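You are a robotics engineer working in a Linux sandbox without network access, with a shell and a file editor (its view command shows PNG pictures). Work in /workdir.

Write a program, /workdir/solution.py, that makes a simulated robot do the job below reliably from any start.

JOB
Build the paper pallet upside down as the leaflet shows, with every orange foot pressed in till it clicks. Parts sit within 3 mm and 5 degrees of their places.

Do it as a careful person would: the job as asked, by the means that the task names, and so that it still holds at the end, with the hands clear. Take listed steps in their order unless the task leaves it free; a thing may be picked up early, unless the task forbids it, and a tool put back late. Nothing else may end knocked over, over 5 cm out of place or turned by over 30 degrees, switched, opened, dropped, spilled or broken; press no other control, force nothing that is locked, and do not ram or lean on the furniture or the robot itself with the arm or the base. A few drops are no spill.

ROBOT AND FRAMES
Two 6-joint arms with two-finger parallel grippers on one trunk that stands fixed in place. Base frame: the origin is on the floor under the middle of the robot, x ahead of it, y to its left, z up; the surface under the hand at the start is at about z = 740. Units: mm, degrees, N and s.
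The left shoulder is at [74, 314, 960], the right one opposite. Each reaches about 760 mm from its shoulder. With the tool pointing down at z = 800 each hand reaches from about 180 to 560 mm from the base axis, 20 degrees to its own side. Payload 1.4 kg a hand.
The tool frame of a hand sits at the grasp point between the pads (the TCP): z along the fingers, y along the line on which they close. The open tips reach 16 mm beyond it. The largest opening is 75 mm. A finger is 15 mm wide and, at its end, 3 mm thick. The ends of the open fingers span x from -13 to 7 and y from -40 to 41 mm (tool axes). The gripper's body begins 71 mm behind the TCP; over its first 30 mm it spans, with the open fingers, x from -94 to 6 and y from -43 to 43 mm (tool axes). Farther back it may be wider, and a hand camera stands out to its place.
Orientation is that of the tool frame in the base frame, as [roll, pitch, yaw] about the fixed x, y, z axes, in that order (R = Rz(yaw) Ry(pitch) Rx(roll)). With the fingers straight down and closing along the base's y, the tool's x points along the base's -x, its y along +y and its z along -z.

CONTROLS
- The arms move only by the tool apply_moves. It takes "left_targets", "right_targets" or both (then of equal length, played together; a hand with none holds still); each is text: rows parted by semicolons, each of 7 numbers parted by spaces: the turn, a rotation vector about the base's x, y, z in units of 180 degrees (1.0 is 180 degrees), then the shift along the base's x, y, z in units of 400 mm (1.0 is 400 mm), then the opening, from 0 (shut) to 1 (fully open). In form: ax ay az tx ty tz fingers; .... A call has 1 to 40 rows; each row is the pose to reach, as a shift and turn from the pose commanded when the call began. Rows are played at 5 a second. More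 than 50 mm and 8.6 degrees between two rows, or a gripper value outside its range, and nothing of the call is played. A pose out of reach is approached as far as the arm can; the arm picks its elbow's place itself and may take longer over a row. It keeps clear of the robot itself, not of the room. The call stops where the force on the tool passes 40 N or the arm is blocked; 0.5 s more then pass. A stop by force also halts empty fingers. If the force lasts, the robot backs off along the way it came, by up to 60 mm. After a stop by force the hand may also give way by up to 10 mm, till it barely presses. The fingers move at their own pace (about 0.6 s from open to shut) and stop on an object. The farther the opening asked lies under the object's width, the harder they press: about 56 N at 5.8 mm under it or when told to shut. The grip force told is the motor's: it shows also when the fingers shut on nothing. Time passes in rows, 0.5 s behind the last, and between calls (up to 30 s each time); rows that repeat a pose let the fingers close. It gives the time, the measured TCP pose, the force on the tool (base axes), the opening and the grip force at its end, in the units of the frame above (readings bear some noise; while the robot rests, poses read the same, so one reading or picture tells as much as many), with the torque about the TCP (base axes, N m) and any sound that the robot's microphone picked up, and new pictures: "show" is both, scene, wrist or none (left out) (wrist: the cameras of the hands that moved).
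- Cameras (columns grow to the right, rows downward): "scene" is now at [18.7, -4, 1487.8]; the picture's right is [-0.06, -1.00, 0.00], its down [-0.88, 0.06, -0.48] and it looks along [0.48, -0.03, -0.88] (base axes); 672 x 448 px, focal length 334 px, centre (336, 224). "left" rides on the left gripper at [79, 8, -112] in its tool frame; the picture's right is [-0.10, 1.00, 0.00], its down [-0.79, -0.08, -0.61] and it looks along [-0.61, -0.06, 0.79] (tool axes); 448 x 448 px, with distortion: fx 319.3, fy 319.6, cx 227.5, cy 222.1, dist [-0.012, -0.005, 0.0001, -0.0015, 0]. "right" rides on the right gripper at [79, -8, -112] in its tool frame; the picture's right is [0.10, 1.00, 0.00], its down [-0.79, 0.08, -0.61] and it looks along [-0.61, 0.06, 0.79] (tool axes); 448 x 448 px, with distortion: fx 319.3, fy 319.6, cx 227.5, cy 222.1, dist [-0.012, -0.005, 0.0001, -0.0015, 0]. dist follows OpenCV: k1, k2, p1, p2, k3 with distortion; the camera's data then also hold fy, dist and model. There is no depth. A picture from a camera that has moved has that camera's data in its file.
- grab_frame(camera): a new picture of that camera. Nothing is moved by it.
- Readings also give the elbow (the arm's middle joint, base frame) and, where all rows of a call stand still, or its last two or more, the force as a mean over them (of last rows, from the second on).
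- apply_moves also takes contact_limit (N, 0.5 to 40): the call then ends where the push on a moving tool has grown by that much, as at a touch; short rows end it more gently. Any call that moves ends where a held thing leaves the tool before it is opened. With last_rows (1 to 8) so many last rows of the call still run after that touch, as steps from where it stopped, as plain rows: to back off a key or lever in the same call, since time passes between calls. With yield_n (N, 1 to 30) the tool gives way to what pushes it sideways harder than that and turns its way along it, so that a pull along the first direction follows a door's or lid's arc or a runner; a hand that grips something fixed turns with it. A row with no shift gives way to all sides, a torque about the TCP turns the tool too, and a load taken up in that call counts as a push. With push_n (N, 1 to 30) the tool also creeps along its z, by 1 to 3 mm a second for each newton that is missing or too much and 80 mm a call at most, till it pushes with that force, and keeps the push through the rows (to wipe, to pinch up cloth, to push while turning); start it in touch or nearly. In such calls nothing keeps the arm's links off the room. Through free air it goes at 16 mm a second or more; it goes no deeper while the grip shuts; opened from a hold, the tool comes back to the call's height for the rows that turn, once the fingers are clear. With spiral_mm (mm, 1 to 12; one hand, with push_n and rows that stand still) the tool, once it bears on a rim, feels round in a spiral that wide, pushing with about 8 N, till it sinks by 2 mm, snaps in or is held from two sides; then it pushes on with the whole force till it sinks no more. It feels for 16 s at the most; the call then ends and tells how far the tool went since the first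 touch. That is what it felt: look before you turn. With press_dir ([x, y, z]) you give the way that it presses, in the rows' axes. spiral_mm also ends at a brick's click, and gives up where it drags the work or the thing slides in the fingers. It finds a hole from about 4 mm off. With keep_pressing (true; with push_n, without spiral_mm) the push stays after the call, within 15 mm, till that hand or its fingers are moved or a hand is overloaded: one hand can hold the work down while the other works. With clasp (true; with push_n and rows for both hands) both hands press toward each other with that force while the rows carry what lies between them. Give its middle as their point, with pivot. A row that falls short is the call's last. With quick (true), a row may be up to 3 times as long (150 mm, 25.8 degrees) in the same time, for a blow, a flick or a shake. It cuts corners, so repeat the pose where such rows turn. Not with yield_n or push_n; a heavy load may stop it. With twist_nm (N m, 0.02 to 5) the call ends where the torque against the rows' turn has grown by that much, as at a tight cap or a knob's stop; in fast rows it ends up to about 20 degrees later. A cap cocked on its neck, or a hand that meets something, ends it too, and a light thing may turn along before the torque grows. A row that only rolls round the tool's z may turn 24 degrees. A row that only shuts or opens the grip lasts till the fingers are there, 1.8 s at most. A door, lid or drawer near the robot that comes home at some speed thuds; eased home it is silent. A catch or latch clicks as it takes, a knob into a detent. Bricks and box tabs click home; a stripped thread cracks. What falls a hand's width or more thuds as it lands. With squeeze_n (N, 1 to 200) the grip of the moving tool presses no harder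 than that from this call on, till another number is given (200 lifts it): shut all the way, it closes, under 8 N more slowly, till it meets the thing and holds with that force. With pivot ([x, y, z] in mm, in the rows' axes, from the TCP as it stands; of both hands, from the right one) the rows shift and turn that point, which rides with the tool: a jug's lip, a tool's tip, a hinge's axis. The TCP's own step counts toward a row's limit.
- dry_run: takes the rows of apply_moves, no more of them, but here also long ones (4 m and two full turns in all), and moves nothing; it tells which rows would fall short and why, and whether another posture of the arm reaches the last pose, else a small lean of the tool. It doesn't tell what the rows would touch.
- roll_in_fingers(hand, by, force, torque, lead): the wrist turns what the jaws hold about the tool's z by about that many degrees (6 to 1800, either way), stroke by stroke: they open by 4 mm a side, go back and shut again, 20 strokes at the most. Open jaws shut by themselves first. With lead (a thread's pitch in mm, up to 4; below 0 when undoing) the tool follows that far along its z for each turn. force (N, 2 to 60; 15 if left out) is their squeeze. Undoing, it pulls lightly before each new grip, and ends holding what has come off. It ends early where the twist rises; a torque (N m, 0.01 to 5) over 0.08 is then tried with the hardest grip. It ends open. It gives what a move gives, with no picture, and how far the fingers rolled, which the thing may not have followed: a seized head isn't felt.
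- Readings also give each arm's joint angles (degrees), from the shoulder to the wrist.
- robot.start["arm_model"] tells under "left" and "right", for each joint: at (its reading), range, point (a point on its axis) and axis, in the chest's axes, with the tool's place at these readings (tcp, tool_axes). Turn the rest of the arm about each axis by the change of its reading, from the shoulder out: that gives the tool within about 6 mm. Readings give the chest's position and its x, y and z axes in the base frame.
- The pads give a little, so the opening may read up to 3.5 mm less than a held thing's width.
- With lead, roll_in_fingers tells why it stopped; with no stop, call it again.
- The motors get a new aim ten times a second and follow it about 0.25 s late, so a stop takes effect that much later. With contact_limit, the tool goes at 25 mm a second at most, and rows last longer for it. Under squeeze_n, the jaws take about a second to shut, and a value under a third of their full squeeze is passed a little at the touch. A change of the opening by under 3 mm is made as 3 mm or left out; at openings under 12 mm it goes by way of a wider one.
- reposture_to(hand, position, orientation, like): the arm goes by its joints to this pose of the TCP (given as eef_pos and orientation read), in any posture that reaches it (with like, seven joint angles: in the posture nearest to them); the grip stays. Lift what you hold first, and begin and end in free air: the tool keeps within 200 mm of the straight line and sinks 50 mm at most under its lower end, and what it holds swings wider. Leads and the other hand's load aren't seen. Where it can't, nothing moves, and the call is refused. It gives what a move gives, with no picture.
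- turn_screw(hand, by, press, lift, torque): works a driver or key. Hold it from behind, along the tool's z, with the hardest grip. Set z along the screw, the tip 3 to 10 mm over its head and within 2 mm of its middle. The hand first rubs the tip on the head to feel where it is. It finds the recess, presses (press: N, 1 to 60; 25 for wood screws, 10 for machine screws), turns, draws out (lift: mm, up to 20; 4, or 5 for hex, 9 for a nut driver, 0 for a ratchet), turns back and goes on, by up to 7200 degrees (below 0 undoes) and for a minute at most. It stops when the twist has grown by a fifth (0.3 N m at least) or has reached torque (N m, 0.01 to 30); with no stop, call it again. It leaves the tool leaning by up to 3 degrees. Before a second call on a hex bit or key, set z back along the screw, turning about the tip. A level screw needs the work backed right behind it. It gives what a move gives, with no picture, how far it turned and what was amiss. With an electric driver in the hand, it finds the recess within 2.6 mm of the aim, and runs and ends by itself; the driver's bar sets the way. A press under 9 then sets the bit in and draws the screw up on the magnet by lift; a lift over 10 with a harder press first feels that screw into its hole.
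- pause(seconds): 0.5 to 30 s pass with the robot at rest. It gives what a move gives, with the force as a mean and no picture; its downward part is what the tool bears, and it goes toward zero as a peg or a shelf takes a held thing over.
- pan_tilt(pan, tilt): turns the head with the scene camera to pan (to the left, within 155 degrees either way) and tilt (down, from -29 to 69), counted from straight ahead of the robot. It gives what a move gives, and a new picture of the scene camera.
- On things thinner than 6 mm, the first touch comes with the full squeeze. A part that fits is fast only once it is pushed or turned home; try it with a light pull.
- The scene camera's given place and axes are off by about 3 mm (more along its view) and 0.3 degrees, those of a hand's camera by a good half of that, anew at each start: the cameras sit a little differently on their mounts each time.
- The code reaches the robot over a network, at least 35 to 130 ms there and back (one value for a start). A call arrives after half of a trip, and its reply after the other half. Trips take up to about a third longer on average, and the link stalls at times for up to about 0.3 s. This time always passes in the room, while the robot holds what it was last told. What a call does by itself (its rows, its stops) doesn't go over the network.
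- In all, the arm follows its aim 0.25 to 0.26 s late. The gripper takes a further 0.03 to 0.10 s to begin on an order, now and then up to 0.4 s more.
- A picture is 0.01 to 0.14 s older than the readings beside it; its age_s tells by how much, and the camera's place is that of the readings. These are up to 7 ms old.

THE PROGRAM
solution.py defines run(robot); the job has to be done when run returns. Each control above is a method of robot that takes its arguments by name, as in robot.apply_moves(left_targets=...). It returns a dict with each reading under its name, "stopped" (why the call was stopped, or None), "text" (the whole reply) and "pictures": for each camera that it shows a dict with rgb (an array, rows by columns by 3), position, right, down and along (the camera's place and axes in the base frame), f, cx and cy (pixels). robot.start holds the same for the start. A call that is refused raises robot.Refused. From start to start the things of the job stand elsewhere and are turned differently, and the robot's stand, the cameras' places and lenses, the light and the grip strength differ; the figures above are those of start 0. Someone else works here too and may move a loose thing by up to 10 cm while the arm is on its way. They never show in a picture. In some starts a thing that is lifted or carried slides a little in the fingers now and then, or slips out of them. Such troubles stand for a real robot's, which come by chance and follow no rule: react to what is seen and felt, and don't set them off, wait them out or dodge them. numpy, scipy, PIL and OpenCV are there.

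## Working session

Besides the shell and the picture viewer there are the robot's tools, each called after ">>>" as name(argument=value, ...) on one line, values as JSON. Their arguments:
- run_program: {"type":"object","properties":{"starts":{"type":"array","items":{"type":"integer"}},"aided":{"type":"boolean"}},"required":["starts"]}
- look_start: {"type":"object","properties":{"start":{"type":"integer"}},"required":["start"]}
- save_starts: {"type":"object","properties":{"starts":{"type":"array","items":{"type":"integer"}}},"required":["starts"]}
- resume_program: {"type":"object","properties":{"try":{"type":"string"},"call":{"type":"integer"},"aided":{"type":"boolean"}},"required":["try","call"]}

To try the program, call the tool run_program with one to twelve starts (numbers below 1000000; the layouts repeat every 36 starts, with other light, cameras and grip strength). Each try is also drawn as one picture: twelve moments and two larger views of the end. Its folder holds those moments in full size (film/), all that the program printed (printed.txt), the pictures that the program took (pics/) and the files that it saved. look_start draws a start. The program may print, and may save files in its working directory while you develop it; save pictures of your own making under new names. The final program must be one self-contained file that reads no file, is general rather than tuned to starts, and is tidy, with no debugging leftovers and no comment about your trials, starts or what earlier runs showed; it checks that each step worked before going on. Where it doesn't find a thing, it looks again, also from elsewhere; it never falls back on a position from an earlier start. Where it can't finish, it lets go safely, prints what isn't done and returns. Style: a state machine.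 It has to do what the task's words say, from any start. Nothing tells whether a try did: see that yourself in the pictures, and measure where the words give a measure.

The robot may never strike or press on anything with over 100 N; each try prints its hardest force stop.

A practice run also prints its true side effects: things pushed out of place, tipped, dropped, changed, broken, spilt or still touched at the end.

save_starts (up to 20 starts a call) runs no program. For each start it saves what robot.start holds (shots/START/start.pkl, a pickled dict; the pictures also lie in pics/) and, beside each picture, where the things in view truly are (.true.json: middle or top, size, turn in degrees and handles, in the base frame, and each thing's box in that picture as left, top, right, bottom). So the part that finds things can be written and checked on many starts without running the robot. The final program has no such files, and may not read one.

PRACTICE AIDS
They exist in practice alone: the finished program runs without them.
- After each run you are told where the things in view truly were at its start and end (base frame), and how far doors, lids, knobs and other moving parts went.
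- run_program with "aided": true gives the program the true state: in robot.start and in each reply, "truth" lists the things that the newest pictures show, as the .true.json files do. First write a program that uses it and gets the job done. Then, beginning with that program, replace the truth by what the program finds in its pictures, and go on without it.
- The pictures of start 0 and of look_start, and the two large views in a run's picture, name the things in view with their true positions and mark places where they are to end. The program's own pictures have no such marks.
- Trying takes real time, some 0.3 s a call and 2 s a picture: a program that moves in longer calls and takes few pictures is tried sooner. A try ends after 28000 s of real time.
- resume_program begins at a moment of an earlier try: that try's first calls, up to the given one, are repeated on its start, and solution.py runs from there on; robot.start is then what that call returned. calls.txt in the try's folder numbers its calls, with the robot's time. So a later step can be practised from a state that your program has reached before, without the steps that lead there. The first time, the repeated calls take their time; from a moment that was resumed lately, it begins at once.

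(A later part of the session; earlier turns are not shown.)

View /workdir/dev/a.png

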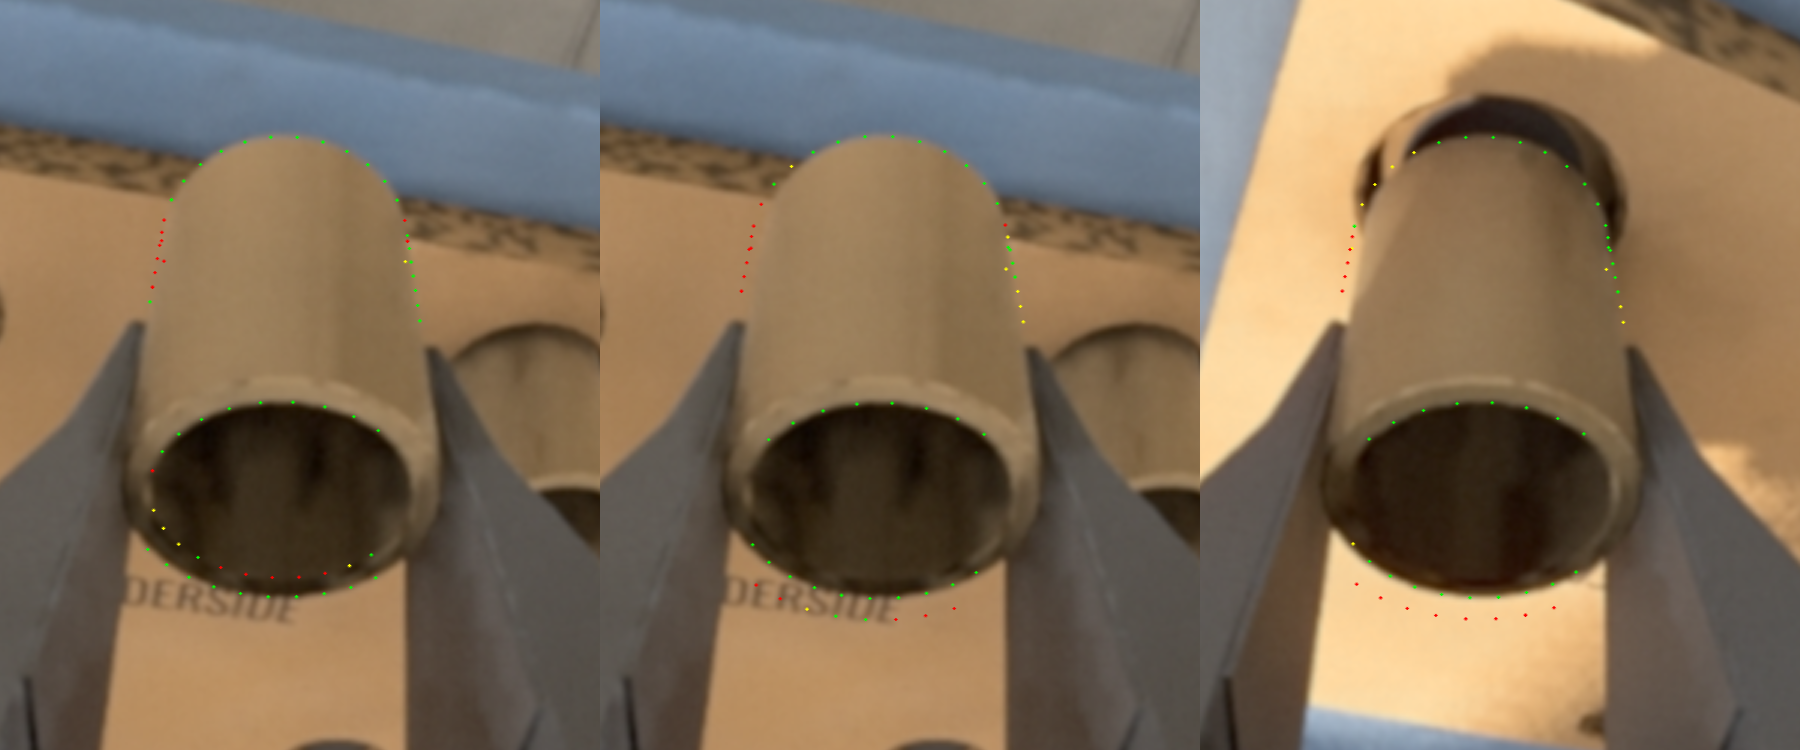

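```bash
cd /workdir && wc -l src/*.py && ls runs | tail -12 && grep -n "PLAN\|TROUBLE" runs/038_start152/log.txt | head -70
```

```text
   150 src/a_geom.py
   246 src/b_arm.py
   200 src/c_parts.py
   307 src/d_view.py
   173 src/e_plan.py
   174 src/f_survey.py
   253 src/g_pallet.py
   291 src/h_planner.py
   394 src/i_hand.py
   216 src/j_job.py
  2404 total
033_start116
033_start117
033_start118
033_start119
038_start108
038_start116
038_start135
038_start141
038_start152
038_start168
038_start175
038_start179
38:29 PLAN foot left [732.7 101.5 761. ] -> [720.5 154.1 761. ]  a0 l0 s0 k0 3.5
51:40 PLAN foot left [737.1 156.2 761. ] -> [510. 506. 761.]  a-34 l-132 s14 k0 4.9
72:56 PLAN core left [374.6 307.9 770. ] -> [382.2 128.3 780. ] slot a16 l0 s0 k0 0.1
110:77 PLAN core right [320.9  50.6 770. ] -> [ 383.7 -192.3  780. ] slot a16 l-8 s0 k0 0.2
142:96 PLAN core left [350.8 464.4 770. ] -> [383.1 -32.3 780. ] slot a16 l-16 s0 k0 0.2
180:117 PLAN core left [486.1 234.4 770. ] -> [602.2 129.8 780. ] slot a16 l-32 s0 k0 0.6
220:138 PLAN core left [418.9 474.6 770. ] -> [603.3 -29.6 780. ] slot a16 l-40 s0 k0 1.1
260:163 PLAN core left [706.  222.5 770. ] -> [ 404.  -110.7  790. ]  a16 l-48 s0 k0 2.2
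285:181 PLAN core left [601.3 131.5 780. ] -> [602.6 130.4 780. ] slot a16 l-32 s0 k0 0.6
293:185 PLAN core right [ 404.  -109.3  790. ] -> [ 604.4 -189.6  780. ] slot a16 l-24 s0 k0 0.4
327:204 PLAN runner right [ 538.7 -387.4  748. ] -> [492.5 129.6 812. ] slot a-30 l-36 s0 k0 3.1
431:247 PLAN runner right [ 487.8 -291.8  748. ] -> [494.6 -29.8 812. ] slot a-45 l-18 s0 k0 1.9
471:268 PLAN runner right [ 497.2 -569.2  748. ] -> [ 494.7 -190.   812. ] slot a-45 l-18 s0 k0 1.9
578:313 PLAN foot left [569.2 372.9 761. ] -> [ 403.9 -111.1  801. ]  a35 l-72 s0 k0 4.7
590:322 TROUBLE the left arm stopped: stopped in row 5 (left hand): the held thing left the tool; the commanded pose is now the measured one
597:324 PLAN foot left [571.  239.8 761. ] -> [440. 286. 761.]  a35 l84 s6 k0 1.0
618:340 PLAN foot left [438.4 293.5 761.1] -> [402.6  48.9 801. ]  a35 l30 s0 k0 3.8
639:356 PLAN foot left [410.8  52.9 801. ] -> [382.  128.7 829. ] slot a35 l-12 s0 k0 0.3
675:378 PLAN foot left [462.1 392.4 761. ] -> [440. 300. 761.]  a35 l-96 s0 k0 1.0
698:394 PLAN foot left [469.9 309.3 761. ] -> [602.9 128.6 829. ] slot a35 l-54 s0 k0 1.5
735:418 PLAN foot left [629.5 357.5 761. ] -> [440. 300. 761.]  a8 l84 s11 k0 1.9
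757:436 PLAN foot left [445.2 310.5 761.3] -> [403.4  46.9 801. ]  a35 l30 s0 k0 3.7
782:456 PLAN foot right [401.4  50.3 801. ] -> [ 385.  -193.3  829. ] slot a35 l-18 s0 k0 0.4
826:478 PLAN foot left [708.2 318.4 761. ] -> [641.  317.4 761. ]  a0 l0 s0 k0 1.1
839:489 PLAN foot left [626.8 317.5 761. ] -> [440. 300. 761.]  a35 l96 s6 k-18 1.7
860:505 PLAN foot left [446.6 302.9 761.1] -> [403.2  47.9 801. ]  a35 l30 s0 k0 3.5
884:523 PLAN foot right [399.6  51.7 801. ] -> [383.8 -32.2 829. ] slot a35 l-18 s0 k0 0.4
920:545 PLAN foot left [720.4 437.2 761. ] -> [440. 422. 761.]  a35 l36 s6 k18 1.7
942:563 PLAN foot left [442.2 424.3 761.4] -> [493.  49. 801.]  a35 l30 s0 k0 3.8
967:583 PLAN foot right [486.8  53.4 801. ] -> [ 604.6 -190.2  829. ] slot a35 l-30 s0 k0 0.7
1004:607 PLAN foot left [513.9 508.7 761.1] -> [440. 450. 761.]  a35 l-108 s0 k0 1.3
1025:623 PLAN foot left [439.6 454.  761.4] -> [603.5 -30.1 829. ] slot a35 l-48 s0 k0 1.4
1131:719 TROUBLE the deck is not where it was
1139:722 PLAN foot left [ 294.7 -126.4  781. ] -> [440. 450. 761.]  a35 l72 s0 k0 0.7
1192:762 PLAN core right [491.  -26.4 780. ] -> [492.2 -25.9 780. ] slot a16 l-16 s0 k0 0.3
1202:766 PLAN core right [ 381.7 -423.8  762. ] -> [668.4 105.7 780. ] slot a21 l-69 s13 k0 4.1
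1211:770 TROUBLE a core is not where it was
1218:773 PLAN core right [ 345.4 -345.8  762. ] -> [668.4 105.7 780. ] slot a21 l-69 s13 k0 4.5
1227:777 TROUBLE a core is not where it was
1234:780 PLAN core right [ 345.7 -530.7  762. ] -> [668.4 105.7 780. ] slot a21 l-69 s13 k0 4.8
1243:784 TROUBLE a core is not where it was
1250:787 PLAN core right [ 376.  -497.6  762. ] -> [ 440. -450.  762.]  a0 l78 s7 k0 3.7
1259:791 TROUBLE a core is not where it was
1266:794 PLAN core right [ 344.8 -343.5  762. ] -> [668.4 105.7 780. ] slot a21 l-69 s13 k0 5.2
1275:798 TROUBLE a core is not where it was
1282:801 PLAN core right [ 352.5 -457.5  770. ] -> [460.3  50.1 790. ]  a16 l-24 s0 k0 1.5
1291:805 TROUBLE a core is not where it was
1313:828 PLAN core right [ 345.6 -343.6  762. ] -> [668.4 105.7 780. ] slot a21 l-69 s13 k0 5.8
1322:832 TROUBLE a core is not where it was
1329:835 PLAN core right [ 384.2 -423.2  762. ] -> [668.4 105.7 780. ] slot a21 l-69 s13 k0 4.8
1338:839 TROUBLE a core is not where it was
1345:842 PLAN core right [ 387.9 -421.6  762. ] -> [668.4 105.7 780. ] slot a21 l-69 s13 k0 5.1
1354:846 TROUBLE a core is not where it was
1374:869 PLAN core right [ 347.4 -530.6  762. ] -> [668.4 105.7 780. ] slot a21 l-69 s13 k0 4.1
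1383:873 TROUBLE a core is not where it was
```

```bash
cd /workdir && cat src/i_hand.py
```

```text
# -------------------------------------------------------------------- hand

PARKED = np.array([-75.0, 0, 95, 85, 90, -30])
SQUEEZE = 25.0
CARRY_HEIGHT = TABLE + 165  # A runner that tips in the fingers still passes over the cores.
WIDE = (10, 6, 4, 3, 2, 2)
SWEEP = [(330, 0, 0), (480, 40, 15), (590, 150, 35), (600, 380, 35), (500, 580, 25), (420, 300, 5), (270, 560, 0), (250, 250, -10)]


class Entry:
    """How a kind of part goes in: tipped about its end, so that one edge catches, then slid home and set upright."""

    def __init__(self, end, lean, start, finish, within):
        self.end, self.lean, self.start, self.finish, self.within = pose(end * UP), lean, start, finish, within

    def pose(self, level, way, along, height, lean=1.0):
        """The pose of the part's end: so far along the way, with its lowest edge so high."""
        edge = CORE_RADIUS * math.sin(math.radians(lean * self.lean)) * np.linalg.norm(way)
        return nudged(level @ self.end, np.r_[along * way + (height + edge) * UP, lean * self.lean * np.cross(UP, way)])


ENTRIES = {"core": Entry(-CORE_HALF, 12, -2.5, 1.5, 2.2), "runner": Entry(-RUNNER_HALF[2], 8, 1.2, -1.0, 1.2),
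           "foot": Entry(-FOOT_HALF, 0, 0, 0, 1.4)}


class Hand(Arm):
    """An arm with its camera and the part that it holds."""

    def __init__(self, link, side, world):
        super().__init__(link, side)
        self.world = world
        self.held = self.hold = self.sight = None

    @property
    def obstacles(self):
        return [thing for thing in self.world.things if thing is not self.held] + ROBOT_BODY

    def view(self):
        """A picture from the hand with the gripper masked, and the camera's pose on the tool."""
        view, tool = self.link.view(self.side), self.tool
        mount = inverse(self.read_pose()) @ view.camera
        view.camera = tool @ mount
        finger = [(x, y, z) for z, back, front, inner, outer in finger_rows(self.width)
                  for x in (back, front + 1) for y in (inner - 2, outer + 2)]
        finger += [(x, self.width / 2 + y, FINGER_END + 2) for x in (-7, 7) for y in (-2, 5)]
        body = [(x, y, z) for x in (-96, 8) for y in (-62, 62) for z in (-62, -90)]
        for solid in (finger, np.array(finger) * [1, -1, 1], body):
            paint(view.free, view.pixels(carry(tool, solid)), 0)
        return view, mount

    def follow_held(self, view):
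        """Fits the held part's pose between the fingers, then masks it."""
        part, tool = self.held, self.tool
        axes = np.kron(np.eye(2), tool[:3, :3].T)
        part.at = tool @ self.hold
        end_on = part.kind == "foot" and angle_between(part.axis, view.eye - part.place) < 12
        spreads = ([1.5, 2, 1.5, 0.7, 1.5, 0.7], [10 if part.kind == "runner" else 6, 2, 6] + ([0.7] * 3 if end_on else [3, 10, 3]))
        best_fit(view, part, [Freedom([part], tool[:3, 3], axes * np.c_[spread]) for spread in spreads], self.world.things)
        self.hold = inverse(tool) @ part.at
        view.free[widened(view.covered_by(part), 2) > 0] = 0

    def fit_surroundings(self, view, loaded):
        """Fits the camera and the things near it, leaving out parts that don't match; also tells if most did."""
        world, tool = self.world, self.tool
        doubt = self.calibration.doubt(self.q, self.way) + loaded * np.diag([1.5, 1.5, 2.5, 0.3, 0.3, 0.3]) ** 2
        camera = Freedom(None, tool[:3, 3], np.linalg.cholesky(doubt).T)
        parts = [part for part in world.parts if part is not self.held and np.linalg.norm(part.place - tool[:3, 3]) < 300]
        screens = [thing for thing in world.things if thing is not self.held and thing not in [world.deck] + parts]
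        expected = 0
        for attempt in range(3):
            riders = [part for part in parts if part in world.seated()]
            freedoms = [Freedom.level([world.deck] + riders, 2, 0.5)] * world.jolted
            freedoms += [Freedom.level([part], *((0.7, 0.3) if part in riders else (3, 3))) for part in parts]
            fit = Fit(view, [world.deck] + parts, [camera] + freedoms, screens)
            (fit.search() if np.trace(doubt[:3, :3]) > 60 else fit).refine(WIDE)
            expected = max(expected, fit.shown.sum())
            wrong = [part for part, shown in zip(parts, fit.shown[1:]) if shown > 3 and fit.count(part) < 0.55 * shown]
            if not wrong or attempt == 2:
                break
            fit.undo()
            parts, screens = [part for part in parts if part not in wrong], screens + wrong
        return fit, not fit.contradicts(world.deck) and (expected < 25 or fit.matched.sum() > 0.35 * expected)

    def look(self, loaded=False):
        """Learns from a picture where the tool and the things round it truly are; looks twice if it makes no sense."""
        world, deck_before, trust = self.world, self.world.deck.at, self.calibration.P.copy()
        for last in (False, True):
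            view, mount = self.view()
            if self.held:
                self.follow_held(view)
            fit, plausible = self.fit_surroundings(view, loaded)
            note("look", view, fit)  #DEV
            say("   look" + " IMPLAUSIBLE" * (not plausible), " ".join("%s%d/%d" % (p.kind[0], m, s) for p, m, s in zip(fit.parts, fit.matched, fit.shown) if s), twist_between(self.tool, view.camera @ inverse(mount)))  #DEV
            if plausible or last:
                break
            fit.undo()
            self.calibration.distrust()
            self.link.call("pause", seconds=0.5)
        vague = last and fit.matched.sum() < 50
        if vague or fit.contradicts(world.deck):
            fit.undo()
            self.calibration.P = trust
        if fit.contradicts(world.deck):
            raise Mishap("the deck is not where it was")
        seen, self.sight = view.camera @ inverse(mount), fit
        for part in world.seated():
            if part not in fit.parts:
                part.at = world.deck.at @ inverse(deck_before) @ part.at
        if not loaded and not vague:
            self.calibration.learn(self.q, self.way, seen, fit.covariance(fit.freedoms[0]))
        if self.held:
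            self.held.at = seen @ self.hold

    def match(self, part):
        """The share of a part's edges that the last picture bears out."""
        guess, others = Part(part.kind, part.at), [thing for thing in self.world.things if thing is not part]
        return Fit(self.sight.view, [guess], [Freedom.level([guess], 1.5, 1.5)], others).refine((4, 3, 2)).share(guess)

    def inspect(self, part):
        """Fits a part to the last picture, allowing that it is raised or tilted; tells whether it is there."""
        tilt, slot = 2 if part.kind == "runner" else 6, self.world.slot_at(part)
        best = (0.0, part.at)
        for at in [part.at] + ([nearest_pose(part, at) for at in slot.guesses()] if slot else []):
            part.at = at
            freedoms = [Freedom.level([part], 1.5, 0.7, 0.5), Freedom.level([part], 3, 2, 4, tilt),
                        Freedom.level([part], 7, 4, 5, 2 * tilt)]
            share = best_fit(self.sight.view, part, freedoms[part.kind == "runner":], self.world.things)
            best = (share, part.at) if share > best[0] + 0.07 else best
            if best[0] > 0.75:
                break
        part.at = best[1]
        return best[0] > (0.8 if slot and slot.kind == "core" and slot.shows(self.sight.view) else 0.6)

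    def inspect_propped(self, part):
        """Tries whether a part lies on or against others; tells whether it was found so."""
        best = (0.6, None)
        for at in part.propped():
            guess = Part(part.kind, at)
            fit = Fit(self.sight.view, [guess], [Freedom.level([guess], 5, 4, 7, 8)],
                      [thing for thing in self.world.things if thing is not part]).refine(WIDE)
            if fit.count(guess) > 25 and guess.bottom > TABLE - 6:
                best = max(best, (fit.share(guess), guess.at), key=lambda match: match[0])
        say("   propped", best[0], best[1] is not None and twist_between(part.at, best[1]))  #DEV
        if best[1] is not None:
            part.at, part.seen_from = best[1], None
        return best[1] is not None

    def find(self, part):
        """Makes sure where a loose part lies; one that is not there is forgotten."""
        self.look()
        world, slot = self.world, self.world.slot_at(part)
        if not slot:
            if part in self.sight.parts and self.sight.share(part) > 0.7:
                return
            others = [thing for thing in world.things if thing is not part]
            survey = Survey(self.sight.view, world.outline)
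            found, quality = survey.likeliest(part.kind, survey.evidence(part.kind, others), world.ground(part.place), others)
            say("   refound", quality, found and (found.place, found.axis))  #DEV
            if quality > 0.72:
                part.at = nearest_pose(part, found.at)
                return
        if not self.inspect(part) and not self.inspect_propped(part):
            world.forget(part)
            world.doubted.append(part.place)
            if slot:
                slot.seen_empty = True
            raise Mishap("a %s is not where it was" % part.kind)

    def sweep(self):
        """Looks over this side of the table from above for the missing parts, till one is found."""
        world, known = self.world, len(self.world.parts)
        for x, y, lean in SWEEP:
            place = np.array([x, y * SIDES[self.side], TABLE + 200])
            tool = pose(place, rot_z(heading(place - arm_base(self.side))) @ rot_y(-lean) @ DOWN)
            if len(world.parts) == known and np.isfinite(reach_costs(self, tool[None], self.opening, self.obstacles)[0]):
                self.travel(tool)
                self.look()
                world.seek_parts(Survey(self.sight.view, world.outline))
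        self.park()

    def travel(self, goal):
        """Goes to a tool pose by the lowest way that keeps clear of all things."""
        balls = hand_balls(self.side, max(self.width, self.opening))
        if self.held:
            load = part_balls(self.held)
            balls = np.vstack([balls, np.c_[carry(self.hold, load[:, :3]), load[:, 3]]])
        start, ways = self.tool, []
        lowest = CARRY_HEIGHT if self.held and self.held.kind == "runner" else min(start[2, 3], goal[2, 3])
        for level in lowest + np.arange(0, 301, 30):
            first, last = (raised(end, max(0.0, level - end[2, 3])) for end in (start, goal))
            rise, sink = self.line(start, first, 25), self.line(last, goal, 20)
            over = self.calibration.joints(last)
            path = np.clip([self.q] + rise + list(np.linspace(rise[-1], over, 24)) + sink, JOINT_LOW + 2, JOINT_HIGH - 2)
            tools = np.array([self.calibration.tool(q) for q in path])
            gaps = clearance(tools, balls, self.obstacles)
            run = np.r_[0, np.cumsum(np.linalg.norm(np.diff(tools[:, :3, 3], axis=0), axis=1))]
            wanted = np.minimum(22, np.minimum(gaps[0] + 0.15 * run, gaps[-1] + 0.15 * (run[-1] - run)))
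            ways.append(((gaps - wanted).min(), np.vstack([path[1:len(rise) + 3], path[[-len(sink) - 1]], path[-len(sink) - 1:]])))
            if ways[-1][0] > -2:
                break
        lack, path = max(ways, key=lambda way: way[0])
        if lack < -2: say("   tight way", round(lack, 1))  #DEV
        if lack < -18:
            raise Mishap("the %s arm finds no clear way" % self.side)
        self.follow(path, rest=2)

    def park(self):
        if np.abs(self.q - PARKED).max() > 5:
            self.travel(self.calibration.tool(PARKED))
        if self.held:
            self.held.at = self.tool @ self.hold

    def approach(self, goal, within):
        """Goes in to a pose, and once more with most of its miss taken off if it comes to rest too far from it."""
        start = self.tool
        self.glide(goal, 6, free=False)
        miss = goal[:3, 3] - self.tool[:3, 3]
        say("   approach", miss)  #DEV
        if np.linalg.norm(miss) > within:
            self.glide(nudged(goal, 0.6 * twist_between(goal, start)), 8, free=False)
            self.glide(shifted(goal, np.clip(0.65 * miss, -6, 6)), 6, free=False)
            say("   again", goal[:3, 3] - self.tool[:3, 3])  #DEV

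    def take(self, transfer):
        """Grips and lifts the part that has just been found."""
        part, grasp = transfer.part, transfer.grasp
        grip = inverse(transfer.origin) @ transfer.take
        goal, change = part.at @ grip, twist_between(transfer.origin, part.at)
        gap = clearance(np.array([goal, backed_off(goal, 0.35)]), hand_balls(self.side, self.opening), self.obstacles).min()
        say("   found", change, "gap", round(gap, 1))  #DEV
        if np.linalg.norm(change[:3]) > 20 or np.linalg.norm(change[3:]) > 15 or gap < -3:
            raise Mishap("a %s lies otherwise than planned" % part.kind)
        before = self.match(part)
        self.glide(backed_off(goal, 0.35))
        self.look()
        if self.match(part) < 0.7 * before:
            raise Mishap("a %s is gone from before the fingers" % part.kind)
        self.approach(part.at @ grip, 3.0)
        self.grip(0, 6, squeeze_n=SQUEEZE)
        say("   gripped", self.width)  #DEV
        if not grasp.width - 7 < self.width < grasp.width + 5 + abs(grasp.skew) / 3:
            self.let_go(grasp.opening)
            raise Mishap("the fingers missed a %s" % part.kind)
        self.held, self.hold = part, inverse(self.tool) @ part.at
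        self.hold = nudged(self.hold, np.r_[0, -self.hold[1, 3], 0, 0, 0, 0] * (not grasp.skew))
        self.glide(raised(self.tool, 70))
        self.look()

    def let_go(self, opening):
        self.held = None
        self.grip(opening)
        self.glide(backed_off(self.tool))

    def check_room(self, goal):
        """Makes sure that the hand, as it now holds its part, can bring it to this pose."""
        tool = goal @ inverse(self.hold)
        gap = clearance(tool[None], hand_balls(self.side, self.width), self.obstacles)[0]
        say("   room", round(gap, 1), np.linalg.norm(self.calibration.overreach(tool)))  #DEV
        if gap < -5 or np.linalg.norm(self.calibration.overreach(tool)) > 8:
            raise Mishap("a %s lies awkwardly in the fingers" % self.held.kind)

    def set_down(self, goal, put, opening):
        """Puts the held part down on a level surface, much as planned."""
        part = self.held
        self.travel(raised(put, 45))
        self.look()
        rest = Part(part.kind, put @ self.hold)
        if abs(goal[2, 2]) > 0.9:
            rest.at = nearest_pose(rest, goal)
        floor = Part(part.kind, goal).bottom
        rest.at = raised(rest.at, floor - rest.bottom)
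        self.check_room(rest.at)
        for sink in (3, 8):
            self.glide(raised(rest.at, -sink) @ inverse(self.hold), 5, free=False)
            self.look(loaded=True)
            say("   down", twist_between(rest.at, part.at), round(part.bottom - floor, 1))  #DEV
            if part.bottom < floor + 2:
                break
        part.at = part.at_rest(floor)
        self.let_go(opening)

    def way_in(self, slot):
        """The direction in which the held part can best be tipped over its slot; zero if in none."""
        level, entry = nearest_pose(self.held, slot.aim), ENTRIES[slot.kind]
        ways = [sense * level[:3, 1] for sense in (-1, 1)] if slot.kind == "runner" else SPINS[::2, :3, 0]
        tools = np.array([entry.pose(level, way, 0, 0) for way in ways]) @ inverse(self.hold @ entry.end)
        costs = reach_costs(self, tools, self.width, self.obstacles)
        return ways[costs.argmin()] if entry.lean and np.isfinite(costs.min()) else np.zeros(3)

    def seat(self, slot, put):
        """Brings the held part into its slot, trying again with each miss taken off; tells whether it is in."""
        part, entry, touch = self.held, ENTRIES[slot.kind], FIRST_TOUCH[slot.kind]
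        self.travel(raised(put, touch + 45))
        self.look()
        way, offset, misses, tries = self.way_in(slot), np.zeros(6), 0, 0
        say("   way", way, way @ self.tool[:3, :3])  #DEV
        for attempt in range(20):
            level = slot.trial(part, tries)
            self.check_room(level)
            command = nudged(entry.pose(level, way, entry.start, touch + 4), offset) @ inverse(self.hold @ entry.end)
            joints = self.calibration.joints(command)
            self.descend(command, 16)
            self.look()
            level, grip = slot.trial(part, tries), inverse(self.hold @ entry.end)
            miss = twist_between(entry.pose(level, way, entry.start, touch + 4), part.at @ entry.end)
            error = twist_between(self.calibration.tool(joints) @ inverse(grip), part.at @ entry.end)
            offset += (-error - offset) * (0.7 if attempt else 1) * [1, 1, 1, 0, 0, slot.kind == "runner"]
            off = np.linalg.norm(miss[:2]) + HOLE_OUT * abs(math.radians(miss[5])) * (slot.kind == "runner")
            say("   hover", attempt, "miss", miss, "error", error, self.force)  #DEV
            compare(self, part)  #DEV
            if error[2] > 16:
                return False
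            misses += 1
            if off > entry.within * (0.8 + 0.2 * misses):
                continue
            depth = touch - 12 if slot.kind == "foot" else -3
            steps = [(entry.start, depth, 1), (entry.finish, depth, 1), (0, depth, 0)] if way.any() else [(0, depth, 0)]
            poses = [self.tool] + [entry.pose(level, way, *step) @ grip for step in steps]
            poses[1] = shifted(poses[1], miss[:3] * [1, 1, 0])
            self.follow([q for a, b in zip(poses, poses[1:]) for q in self.line(a, b, 3.5)], free=False)
            self.world.jolted, misses, tries = True, 0, tries + 1
            self.look(loaded=True)
            say("   peck", attempt, twist_between(nearest_pose(part, slot.aim), part.at), slot.heights(part), self.force)  #DEV
            compare(self, part)  #DEV
            if slot.heights(part).max() < touch - (3.5 if slot.kind == "runner" else 6):
                if slot.kind == "foot":
                    self.glide(raised(poses[-1], -depth), 6, free=False)
                return True
            if tries > 6:
                break
        return False

    def press(self, slot, tool):
        """Presses a foot with the shut fingers, harder and harder till it clicks; tells whether it did."""
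        touch = inverse(slot.part.at) @ tool
        self.opening = 0
        self.travel(backed_off(tool, 0.6))
        self.look()
        tool = slot.part.at @ touch
        self.glide(raised(tool, 22))
        self.approach(raised(tool, 7), 3.5)
        self.glide(raised(self.tool, -10), 3, free=False)
        light, clicks = self.aim, self.link.clicks
        with suppress(Mishap):  # The arm stops by itself where it can press no harder.
            for force in range(12, 37, 2 + 2 * slot.presses):
                self.play([light + self.bearing(force)] * 2)
                say("   force", force, self.force)  #DEV
                if self.link.clicks > clicks or np.linalg.norm(self.force) > 34:
                    break
            self.play([light] * 2)
        self.glide(backed_off(tool, 0.6))
        return self.link.clicks > clicks

    def rake(self, transfer):
        """Strokes the part that has just been found toward the robot."""
        moved = transfer.part.place - transfer.origin[:3, 3]
        if np.linalg.norm(moved) > 20:
            raise Mishap("a %s lies otherwise than planned" % transfer.part.kind)
        self.glide(raised(shifted(transfer.take, moved), 25))
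        self.look()
        moved = transfer.part.place - transfer.origin[:3, 3]
        self.glide(raised(shifted(transfer.take, moved), -3), 4, free=False)
        say("   hooked", transfer.take[:3, 3] + moved - self.tool[:3, 3], self.force)  #DEV
        self.link.view(self.side)  #DEV
        self.glide(shifted(transfer.put, moved), 4, free=False)
        say("   raked", transfer.put[:3, 3] + moved - self.tool[:3, 3], self.force)  #DEV
        self.link.view(self.side)  #DEV
        self.glide(raised(self.tool, 70))

    def pull(self, transfer):
        """Draws a board along with the shut fingers in one of its holes, making up for what the wrist yields."""
        board, hook = transfer.part, inverse(transfer.origin) @ transfer.take
        self.opening = 0
        self.travel(raised(board.at @ hook, 70))
        self.look()
        hook, by = board.at @ hook, (transfer.put - transfer.take)[:3, 3]
        if np.linalg.norm((hook - transfer.take)[:3, 3]) > 20:
            raise Mishap("a %s lies otherwise than planned" % board.kind)
        self.glide(raised(hook, 35))
        self.approach(raised(hook, 20), 3.0)
        self.glide(hook, 5, free=False)
        way = unit(by)
        goal, extra = shifted(hook, by + (RECESS_RADIUS - 5) * way), 0.0
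        for _ in range(3):
            self.glide(shifted(goal, extra * way), 4, free=False)
            short = (goal - self.tool)[:3, 3] @ way
            say("   pulled", short, goal[:3, 3] - self.tool[:3, 3], self.force)  #DEV
            if short < 4:
                break
            extra = min(extra + short, 30)
        self.glide(shifted(self.tool, -8 * way), 4, free=False)
        self.glide(raised(self.tool, 80))
```

```bash
cd /workdir && sed -n 1025,1140p runs/038_start152/log.txt | cut -c1-220
```

```text
623 PLAN foot left [439.6 454.  761.4] -> [603.5 -30.1 829. ] slot a35 l-48 s0 k0 1.4
623 == sight
625    look f75/78 [-0.2 -0.3 -1.  -0.2  0.   0. ]
625 == take
625    found [-1.9 -0.5  0.   0.   0.  -0.2] gap 8.0
627    look f74/77 [-0.1 -0.3 -0.  -0.2 -0.   0. ]
628    approach [-0.4 -1.9 -1.4]
629    gripped 46.2
631       fit 1.0 [52.] [ 0.4 -0.2 -0.7  0.4  0.1  0.9]
631    look  [ 0.  0. -0. -0. -0.  0.]
631 == seat
633       fit 0.98 [53.] [-1.6  0.1 -1.2 -0.2 -0.1  0. ]
633    look d9/9 f23/23 r20/23 r11/12 c4/4 [-0.7 -1.5 -1.2  0.1 -0.  -0.2]
633    way [0. 0. 0.] [0. 0. 0.]
633    room 25.7 0.0
635       fit 0.94 [53.] [-0.3  0.1 -0.   0.   0.1  0. ]
635    look d7/7 f19/19 r16/19 r27/32 c9/10 [ 1.5  2.   0.5  0.1 -0.1  0.3]
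635    hover 0 miss [ 1.1  4.2  0.1  0.  -0.  -0. ] error [-0.2  2.  -0.6 -0.1  0.   0.2] [ 8.  -3.8  0.9]
635       truth [604.0, -27.0, 865.0] tilt 1 mine-truth [-0.3  0.6  0.1] my tilt 0.0 deck [493.0, -32.0] -90.0
635    room 25.7 0.0
637       fit 0.96 [53.] [ 0.2 -0.4 -0.1 -0.1 -0.2 -0. ]
637    look d8/8 f19/19 r17/22 r20/21 c8/9 [ 0.   0.2 -0.2  0.1 -0.   0. ]
637    hover 1 miss [ 2.3 -0.4  7.8 -0.4 -0.5  0. ] error [ 1.8  2.   7.5 -0.3 -0.3  0.2] [ 5.6 -2.4  1.4]
637       truth [605.0, -31.0, 873.0] tilt 0 mine-truth [-0.3  0.5 -0.2] my tilt 0.6 deck [493.0, -32.0] -90.0
637    room 25.8 0.0
639       fit 0.81 [53.] [-1.8  1.6  0.2  0.8  0.7 -0. ]
639    look d7/8 f24/24 r16/25 r24/26 c7/7 [ 0.2  0.2 -0.   0.  -0.   0. ]
639    hover 2 miss [-2.5  2.7 -3.7  0.6  0.8  0. ] error [ 0.6  2.3  1.1 -0.2  0.1  0.1] [ 1.2 -0.2  1.8]
639       truth [603.0, -30.0, 861.0] tilt 1 mine-truth [-2.5  1.8  0.3] my tilt 1.0 deck [493.0, -32.0] -90.0
639    room 30.0 0.0
641       fit 0.98 [53.] [ 1.8 -1.3 -0.2 -0.8 -0.8 -0. ]
641    look d8/8 f18/19 r19/26 r23/28 c5/9 [ 0.1 -0.   0.5  0.  -0.1  0. ]
641    hover 3 miss [ 2.5 -2.3 -0.6 -0.7 -0.9 -0. ] error [ 0.9  1.9  1.3  0.  -0.1  0.3] [ 0.5 -0.5  1.5]
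641       truth [605.0, -33.0, 864.0] tilt 1 mine-truth [-0.7  0.9  0.4] my tilt 1.1 deck [493.0, -32.0] -90.0
641    room 25.9 0.0
643       fit 0.96 [53.] [-0.3  0.1  0.1  0.2  0.3  0. ]
643    look d8/8 f18/18 r16/25 r24/27 c4/4 [ 0.1  0.4 -0.3  0.1  0.   0.1]
643    hover 4 miss [ 1.5  2.3  2.1  0.2 -0.1  0. ] error [ 3.1  3.8  3.8 -0.  -0.5  0.3] [ 6.2 -3.2  1.2]
643       truth [605.0, -29.0, 867.0] tilt 0 mine-truth [-1.   0.9  0.1] my tilt 0.3 deck [493.0, -32.0] -90.0
643    room 25.9 0.0
645       fit 0.94 [53.] [ 0.1  0.   0.1 -0.2 -0.2 -0. ]
645    look d8/8 f19/21 r19/26 r29/33 c5/5 [-0.1  0.2 -0.2  0.   0.   0. ]
645    hover 5 miss [-1.9 -0.1 -1.5 -0.2 -0.1 -0. ] error [0.7 2.9 1.7 0.  0.1 0.3] [ 0.3 -0.5  1.5]
645       truth [602.0, -32.0, 863.0] tilt 1 mine-truth [-1.2  1.5  0.5] my tilt 0.2 deck [493.0, -32.0] -90.0
647       fit 0.95 [39.] [ 0.6 -0.6 -0.2 -0.1 -0.3  0. ]
647    look d7/7 f19/20 r16/27 r27/31 c8/8 [-0.2 -0.6  0.2  0.2  0.  -0. ]
647    peck 5 [-0.6 -1.  22.3 -0.2 -0.5 -0. ] [22.3] [ 1.3 -0.3  0.8]
647       truth [602.0, -32.0, 851.0] tilt 1 mine-truth [0.3 0.8 0.3] my tilt 0.5 deck [493.0, -32.0] -90.0
650 == check
651    look d9/9 f23/23 r21/31 r14/14 c5/5 f28/31 [ 0.3  0.9 -1.2 -0.   0.2  0.1]
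651       fit 0.88 [34.] [-0.3  0.2  0.3  0.   0.  -0. ]
651       truth [603.0, -32.0, 793.0] tilt 0 mine-truth [ 2.1 -0.2 -1.7] my tilt 0.0 deck [493.0, -32.0] -90.0
651 == survey
653 deck 1.9053479796538113 1.0
653    world [493.0, -32.0, 750.0] -90.0 [1.  0.9] missing [0, 0, 0] bad [('core', [383.0, -32.0, 780.0], ([603.0, -32.0, 780.0], 0)), ('core', [384.0, 128.0, 780.0], ([603.0, -32.0, 780.0], 0)), ('core', [386.0, -192.0,
653 == plan
653 == press
655    look d16/16 r28/33 r17/21 c2/3 f16/24 f34/36 [-0.  -1.9 -1.2  0.1 -0.  -0.2]
657    approach [-1.3 -2.7 -5.8]
659    again [-1.5 -0.8 -3. ]
661    force 12 [-3.3  0.1  8. ]
662    force 16 [ 2.2 -1.  15.1]
663    force 20 [-6.1  1.2 17.3]
664    CALL apply_moves {} {'heard': 'snap'}
664    force 24 [-6.3  1.7 21. ]
666 PRESSED [602.9 129.6 791. ] True ['snap']
666 == press
668    look d70/71 f35/36 r56/75 r39/46 c2/2 f23/23 f30/30 [ 0.6  0.4 -0.7 -0.1 -0.   0.1]
670    approach [-0.9 -0.3 -0.9]
672    force 12 [ 2.1  0.2 16.2]
673    force 16 [ 1.3  0.2 18. ]
674    CALL apply_moves {} {'heard': 'snap'}
674    force 20 [ 0.5  0.1 22.9]
676 PRESSED [382.9 128.1 791. ] True ['snap', 'snap']
676 == press
679    look d14/14 r19/23 r19/27 f34/36 c3/3 f24/24 [-0.2  2.7 -1.   0.1 -0.1  0.3]
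681    approach [-1.8  0.2  0.7]
683    force 12 [0.6 0.2 9.3]
684    force 16 [ 0.2  0.6 11.6]
685    force 20 [-3.6 -1.2 15.2]
686    force 24 [-4.5 -2.7 18.5]
687    CALL apply_moves {} {'stopped': 'stopped in row 2 (right hand): the arm was blocked (hand on something outside); the commanded pose is now the measured one', 'heard': 'snap'}
688 PRESSED [604.  -30.4 791. ] True ['snap', 'snap', 'snap']
688 == press
690    look d24/33 f26/26 r32/38 c1/2 f24/24 f34/36 [ 5.8  0.  -1.5  0.1 -0.7  0. ]
692    approach [-3.4 -2.7 -2.6]
694    again [-1.  -1.5 -1.2]
696    force 12 [-0.8 -0.9 14.3]
697    CALL apply_moves {} {'heard': 'snap'}
697    force 16 [-1.1 -1.2 19.7]
699 PRESSED [384.  -31.9 791. ] True ['snap', 'snap', 'snap', 'snap']
699 == press
701    look d12/16 f25/36 r27/32 r9/14 c1/1 [ 4.6  0.5  2.  -0.  -1.   0.2]
703    approach [-1.7 -0.9 -3.6]
705    again [-1.4 -0.6  2. ]
707    force 12 [-0.7  0.1 15.5]
708    force 16 [-2.4 -0.2 19.3]
709    force 20 [-3.5 -0.1 22.7]
710    force 24 [-4.  -0.7 28.8]
711    force 28 [ 1.4  2.1 33.7]
712    force 32 [-1.4  0.9 13.3]
713    force 36 [-0.4  0.6 15.1]
715 PRESSED [ 605.1 -190.4  791. ] False ['snap', 'snap', 'snap', 'snap']
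715 == press
717    look IMPLAUSIBLE d3/62 c0/1 [-0.4 -1.1 -0.7 -0.2  0.2 -0.1]
719    look IMPLAUSIBLE d5/62 c1/1 [-2.1 -4.6 -2.  -0.5  0.6 -0.7]
719 TROUBLE the deck is not where it was
719 == recover
720 == survey
722 deck 102.75313784515004 0.11392405063291139
722 lost foot [ 294.8 -192.3  791. ] seated 0.0
722 found foot [ 294.7 -126.4  781. ] [0.1 1.  0.1] 0.61
722    world [430.0, -56.0, 750.0] -100.0 [0.4 1.7] missing [0, 0, 0] bad [('foot', [510.0, -232.0, 791.0], ([505.0, -175.0, 786.0], 82)), ('runner', [402.0, -212.0, 812.0], ([398.0, -146.0, 789.0], 90)), ('core', [351.0
722 == plan
722 PLAN foot left [ 294.7 -126.4  781. ] -> [440. 450. 761.]  a35 l72 s0 k0 0.7
722 == sight
```

```bash
cd /workdir && cat src/j_job.py
```

```text
# --------------------------------------------------------------------- job

MOST_TRANSFERS, MOST_MISHAPS, MOST_SEARCHES, MOST_PULLS, MOST_PRESSES = 80, 30, 4, 4, 4
HEAD_POSES = [dict(pan=0, tilt=58), dict(pan=-20, tilt=52), dict(pan=20, tilt=52)]


class Job:
    """The state machine: each state does one step, checks it, and gives the next state."""

    def __init__(self, robot):
        self.troubles = (Mishap, robot.Refused)
        self.link, self.world = Link(robot), World()
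        self.hands = [Hand(self.link, side, self.world) for side in SIDES]
        self.planner = Planner(self.hands, self.world)
        self.transfer = self.failed = None
        self.uncalibrated = list(self.hands)
        self.transfers = self.mishaps = self.searches = self.pulls = 0

    def run(self):
        state = self.prepare
        while state:
            say("==", state.__name__)  #DEV
            checkpoint(self, state)  #DEV
            try:
                state = state()
            except self.troubles as trouble:
                print("Trouble:", trouble)
                say("TROUBLE", trouble)  #DEV
                self.failed, self.mishaps = state, self.mishaps + 1
                spare = MOST_MISHAPS - self.mishaps
                state = self.recover if spare > 0 else self.give_up if spare > -3 else self.report

    def prepare(self):
        for hand in self.hands:
            hand.follow([PARKED], rest=2)
        self.link.call("pan_tilt", **HEAD_POSES[0])
        return self.survey

    def survey(self):
        """With both arms out of the way, sees where everything lies."""
        for hand in self.hands:
            hand.park()
        if not self.world.update(self.link.view("scene"), [hand.held for hand in self.hands]):
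            self.link.call("pan_tilt", **HEAD_POSES[(self.mishaps + 1) % len(HEAD_POSES)])
            raise Mishap("the deck is not to be seen")
        compare_world(self.world)  #DEV
        if any(hand.held for hand in self.hands):
            return self.set_aside
        return self.calibrate if self.uncalibrated else self.plan

    def search(self):
        """Looks again from elsewhere for the parts that are missing or seem out of reach."""
        world = self.world
        self.searches += 1
        for part in world.loose():
            world.forget(part)
        del world.doubted[::2]
        for slot in world.slots:
            slot.seen_empty = False
        for head in HEAD_POSES[::-1]:
            self.link.call("pan_tilt", **head)
            world.update(self.link.view("scene"), [])
        for hand in self.hands:
            if any(map(world.missing, STEPS)):
                hand.sweep()
        return self.plan

    def calibrate(self):
        """Learns from pictures of the deck where each hand truly is."""
        while self.uncalibrated:
            hand = self.uncalibrated[-1]
            side, hand.calibration = SIDES[hand.side], Calibration(hand.side)
            for x, y, z, yaw, pitch in ((-100, 80, 220, -20, 0), (-50, 150, 190, -70, 10), (-40, 60, 150, 10, 0)):
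                hand.travel(pose(self.world.deck.place + [x, side * y, z], rot_z(side * yaw) @ rot_y(pitch) @ DOWN))
                hand.look()
            hand.park()
            self.uncalibrated.pop()
        return self.plan

    def plan(self):
        slots = [slot for slot in self.world.slots if slot.part is None]
        if not slots or self.transfers >= MOST_TRANSFERS:
            return self.press
        if self.pulls < MOST_PULLS:
            self.transfer = self.planner.deck_pull()
            self.pulls += 1 if self.transfer else MOST_PULLS
            if self.transfer:
                say("PULL", self.transfer.arm.side, self.transfer.take[:3, 3], self.transfer.goal[:3, 3] - self.world.deck.place, round(self.transfer.cost, 1))  #DEV
                return self.pull
        self.transfers += 1
        self.transfer = t = self.planner.next_transfer([slot for slot in slots if slot.kind == slots[0].kind])
        if t: say("PLAN", t.part.kind, t.arm.side, t.part.place, "->", t.goal[:3, 3], "slot" if t.slot else "", "a%d l%d s%d k%d" % (t.grasp.along, t.grasp.lean, t.grasp.short, t.grasp.skew), round(t.cost, 1))  #DEV
        return self.sight if self.transfer else self.search if self.searches < MOST_SEARCHES else self.press

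    def pull(self):
        self.transfer.arm.pull(self.transfer)
        return self.survey

    def sight(self):
        """Looks at the part from close by; one that already sits in a slot stays there."""
        hand, part = self.transfer.arm, self.transfer.part
        part.failures += 1
        hand.opening = self.transfer.grasp.opening
        hand.travel(backed_off(self.transfer.take))
        hand.find(part)
        slot = self.world.slot_at(part)
        if slot and slot.holds(part):
            slot.fill(part)
            return self.survey
        return {STROKE: self.rake, HOOK: self.pull}.get(self.transfer.grasp, self.take)

    def rake(self):
        self.transfer.arm.rake(self.transfer)
        return self.survey

    def take(self):
        self.transfer.arm.take(self.transfer)
        return self.seat if self.transfer.slot else self.set_down

    def set_down(self):
        transfer = self.transfer
        transfer.arm.set_down(transfer.goal, transfer.put, transfer.grasp.opening)
        transfer.part.failures -= 1
        if transfer.grasp not in GRASPS[transfer.part.kind]:
            self.planner.fetched.append(transfer.part)
        return self.survey

    def seat(self):
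        hand, slot, part = self.transfer.arm, self.transfer.slot, self.transfer.part
        slot.seen_empty = False
        if not hand.seat(slot, self.transfer.put):
            raise Mishap("a %s does not go in" % part.kind)
        part.at = slot.settled(part)
        hand.let_go(self.transfer.grasp.opening)
        return self.check

    def check(self):
        """Sees whether the part that was let go sits in its slot."""
        hand, slot, part = self.transfer.arm, self.transfer.slot, self.transfer.part
        hand.look()
        if not hand.inspect(part):
            self.world.forget(part)
            raise Mishap("a %s is not where it was let go" % part.kind)
        compare(hand, part)  #DEV
        if not slot.holds(part):
            raise Mishap("a %s does not sit in its place" % part.kind)
        slot.fill(part)
        return self.survey

    def press(self):
        """Presses each foot, and again while a click is lacking: a foot may have clicked as it was put in."""
        feet = [slot for slot in self.world.slots if slot.kind == "foot" and slot.part]
        most = MOST_PRESSES if self.link.clicks < len(feet) else 1
        slots = [slot for slot in feet if not slot.clicked and slot.presses < most]
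        if not slots:
            return self.finish
        slot = min(slots, key=lambda slot: (slot.presses, -slot.at[1, 3]))
        slot.presses += 1
        choice = self.planner.press(slot)
        if choice:
            hand, tool = choice
            for other in self.hands:
                if other is not hand:
                    other.park()
            slot.clicked = hand.press(slot, tool)
            say("PRESSED", slot.at[:3, 3], slot.clicked, self.link.sounds)  #DEV
        return self.press

    def recover(self):
        """Lifts the hands clear, forgets a part that has left the fingers, and shuns the pose that failed."""
        if self.failed in (self.sight, self.take, self.rake, self.pull):
            self.transfer.arm.failed_poses.append(self.transfer.take)
        elif self.failed in (self.set_down, self.seat, self.check):
            self.transfer.arm.failed_poses.append(self.transfer.put)
        for hand in self.hands:
            if hand.held and hand.width < self.transfer.grasp.width - 9:
                self.world.forget(hand.held)
                hand.held = None
            if np.abs(hand.q - PARKED).max() > 5 and hand.tool[2, 3] < TABLE + 180:
                hand.glide(raised(hand.tool, 40))
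        return self.set_aside if self.transfer and self.transfer.arm.held and self.failed != self.set_aside else self.survey

    def set_aside(self):
        """Frees a hand that still holds a part after a mishap."""
        hand, grasp = self.transfer.arm, self.transfer.grasp
        aside = self.planner.set_aside(hand, grasp)
        if aside:
            hand.set_down(aside.goal, aside.put, grasp.opening)
        else:
            hand.set_down(self.transfer.origin, self.transfer.take, grasp.opening)
        return self.survey if self.mishaps < MOST_MISHAPS else self.press

    def give_up(self):
        """Puts down what is held, and presses the feet that are in."""
        return self.set_aside if any(hand.held for hand in self.hands) else self.press

    def finish(self):
        for hand in self.hands:
            hand.park()
        self.link.view("scene")  #DEV
        compare_world(self.world)  #DEV
        return self.report

    def report(self):
        slots = self.world.slots
        lacks = ["%d of the %s parts not in place" % (count, kind) for kind in STEPS
                 for count in [COUNTS[kind] - sum(slot.kind == kind and slot.part is not None for slot in slots)] if count]
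        unclicked = COUNTS["foot"] - self.link.clicks
        lacks += ["%d feet not clicked in" % unclicked] * (unclicked > 0)
        print("Not done: " + ", ".join(lacks) if lacks else "The pallet is built, and all six feet clicked.")


def run(robot):
    Job(robot).run()
```

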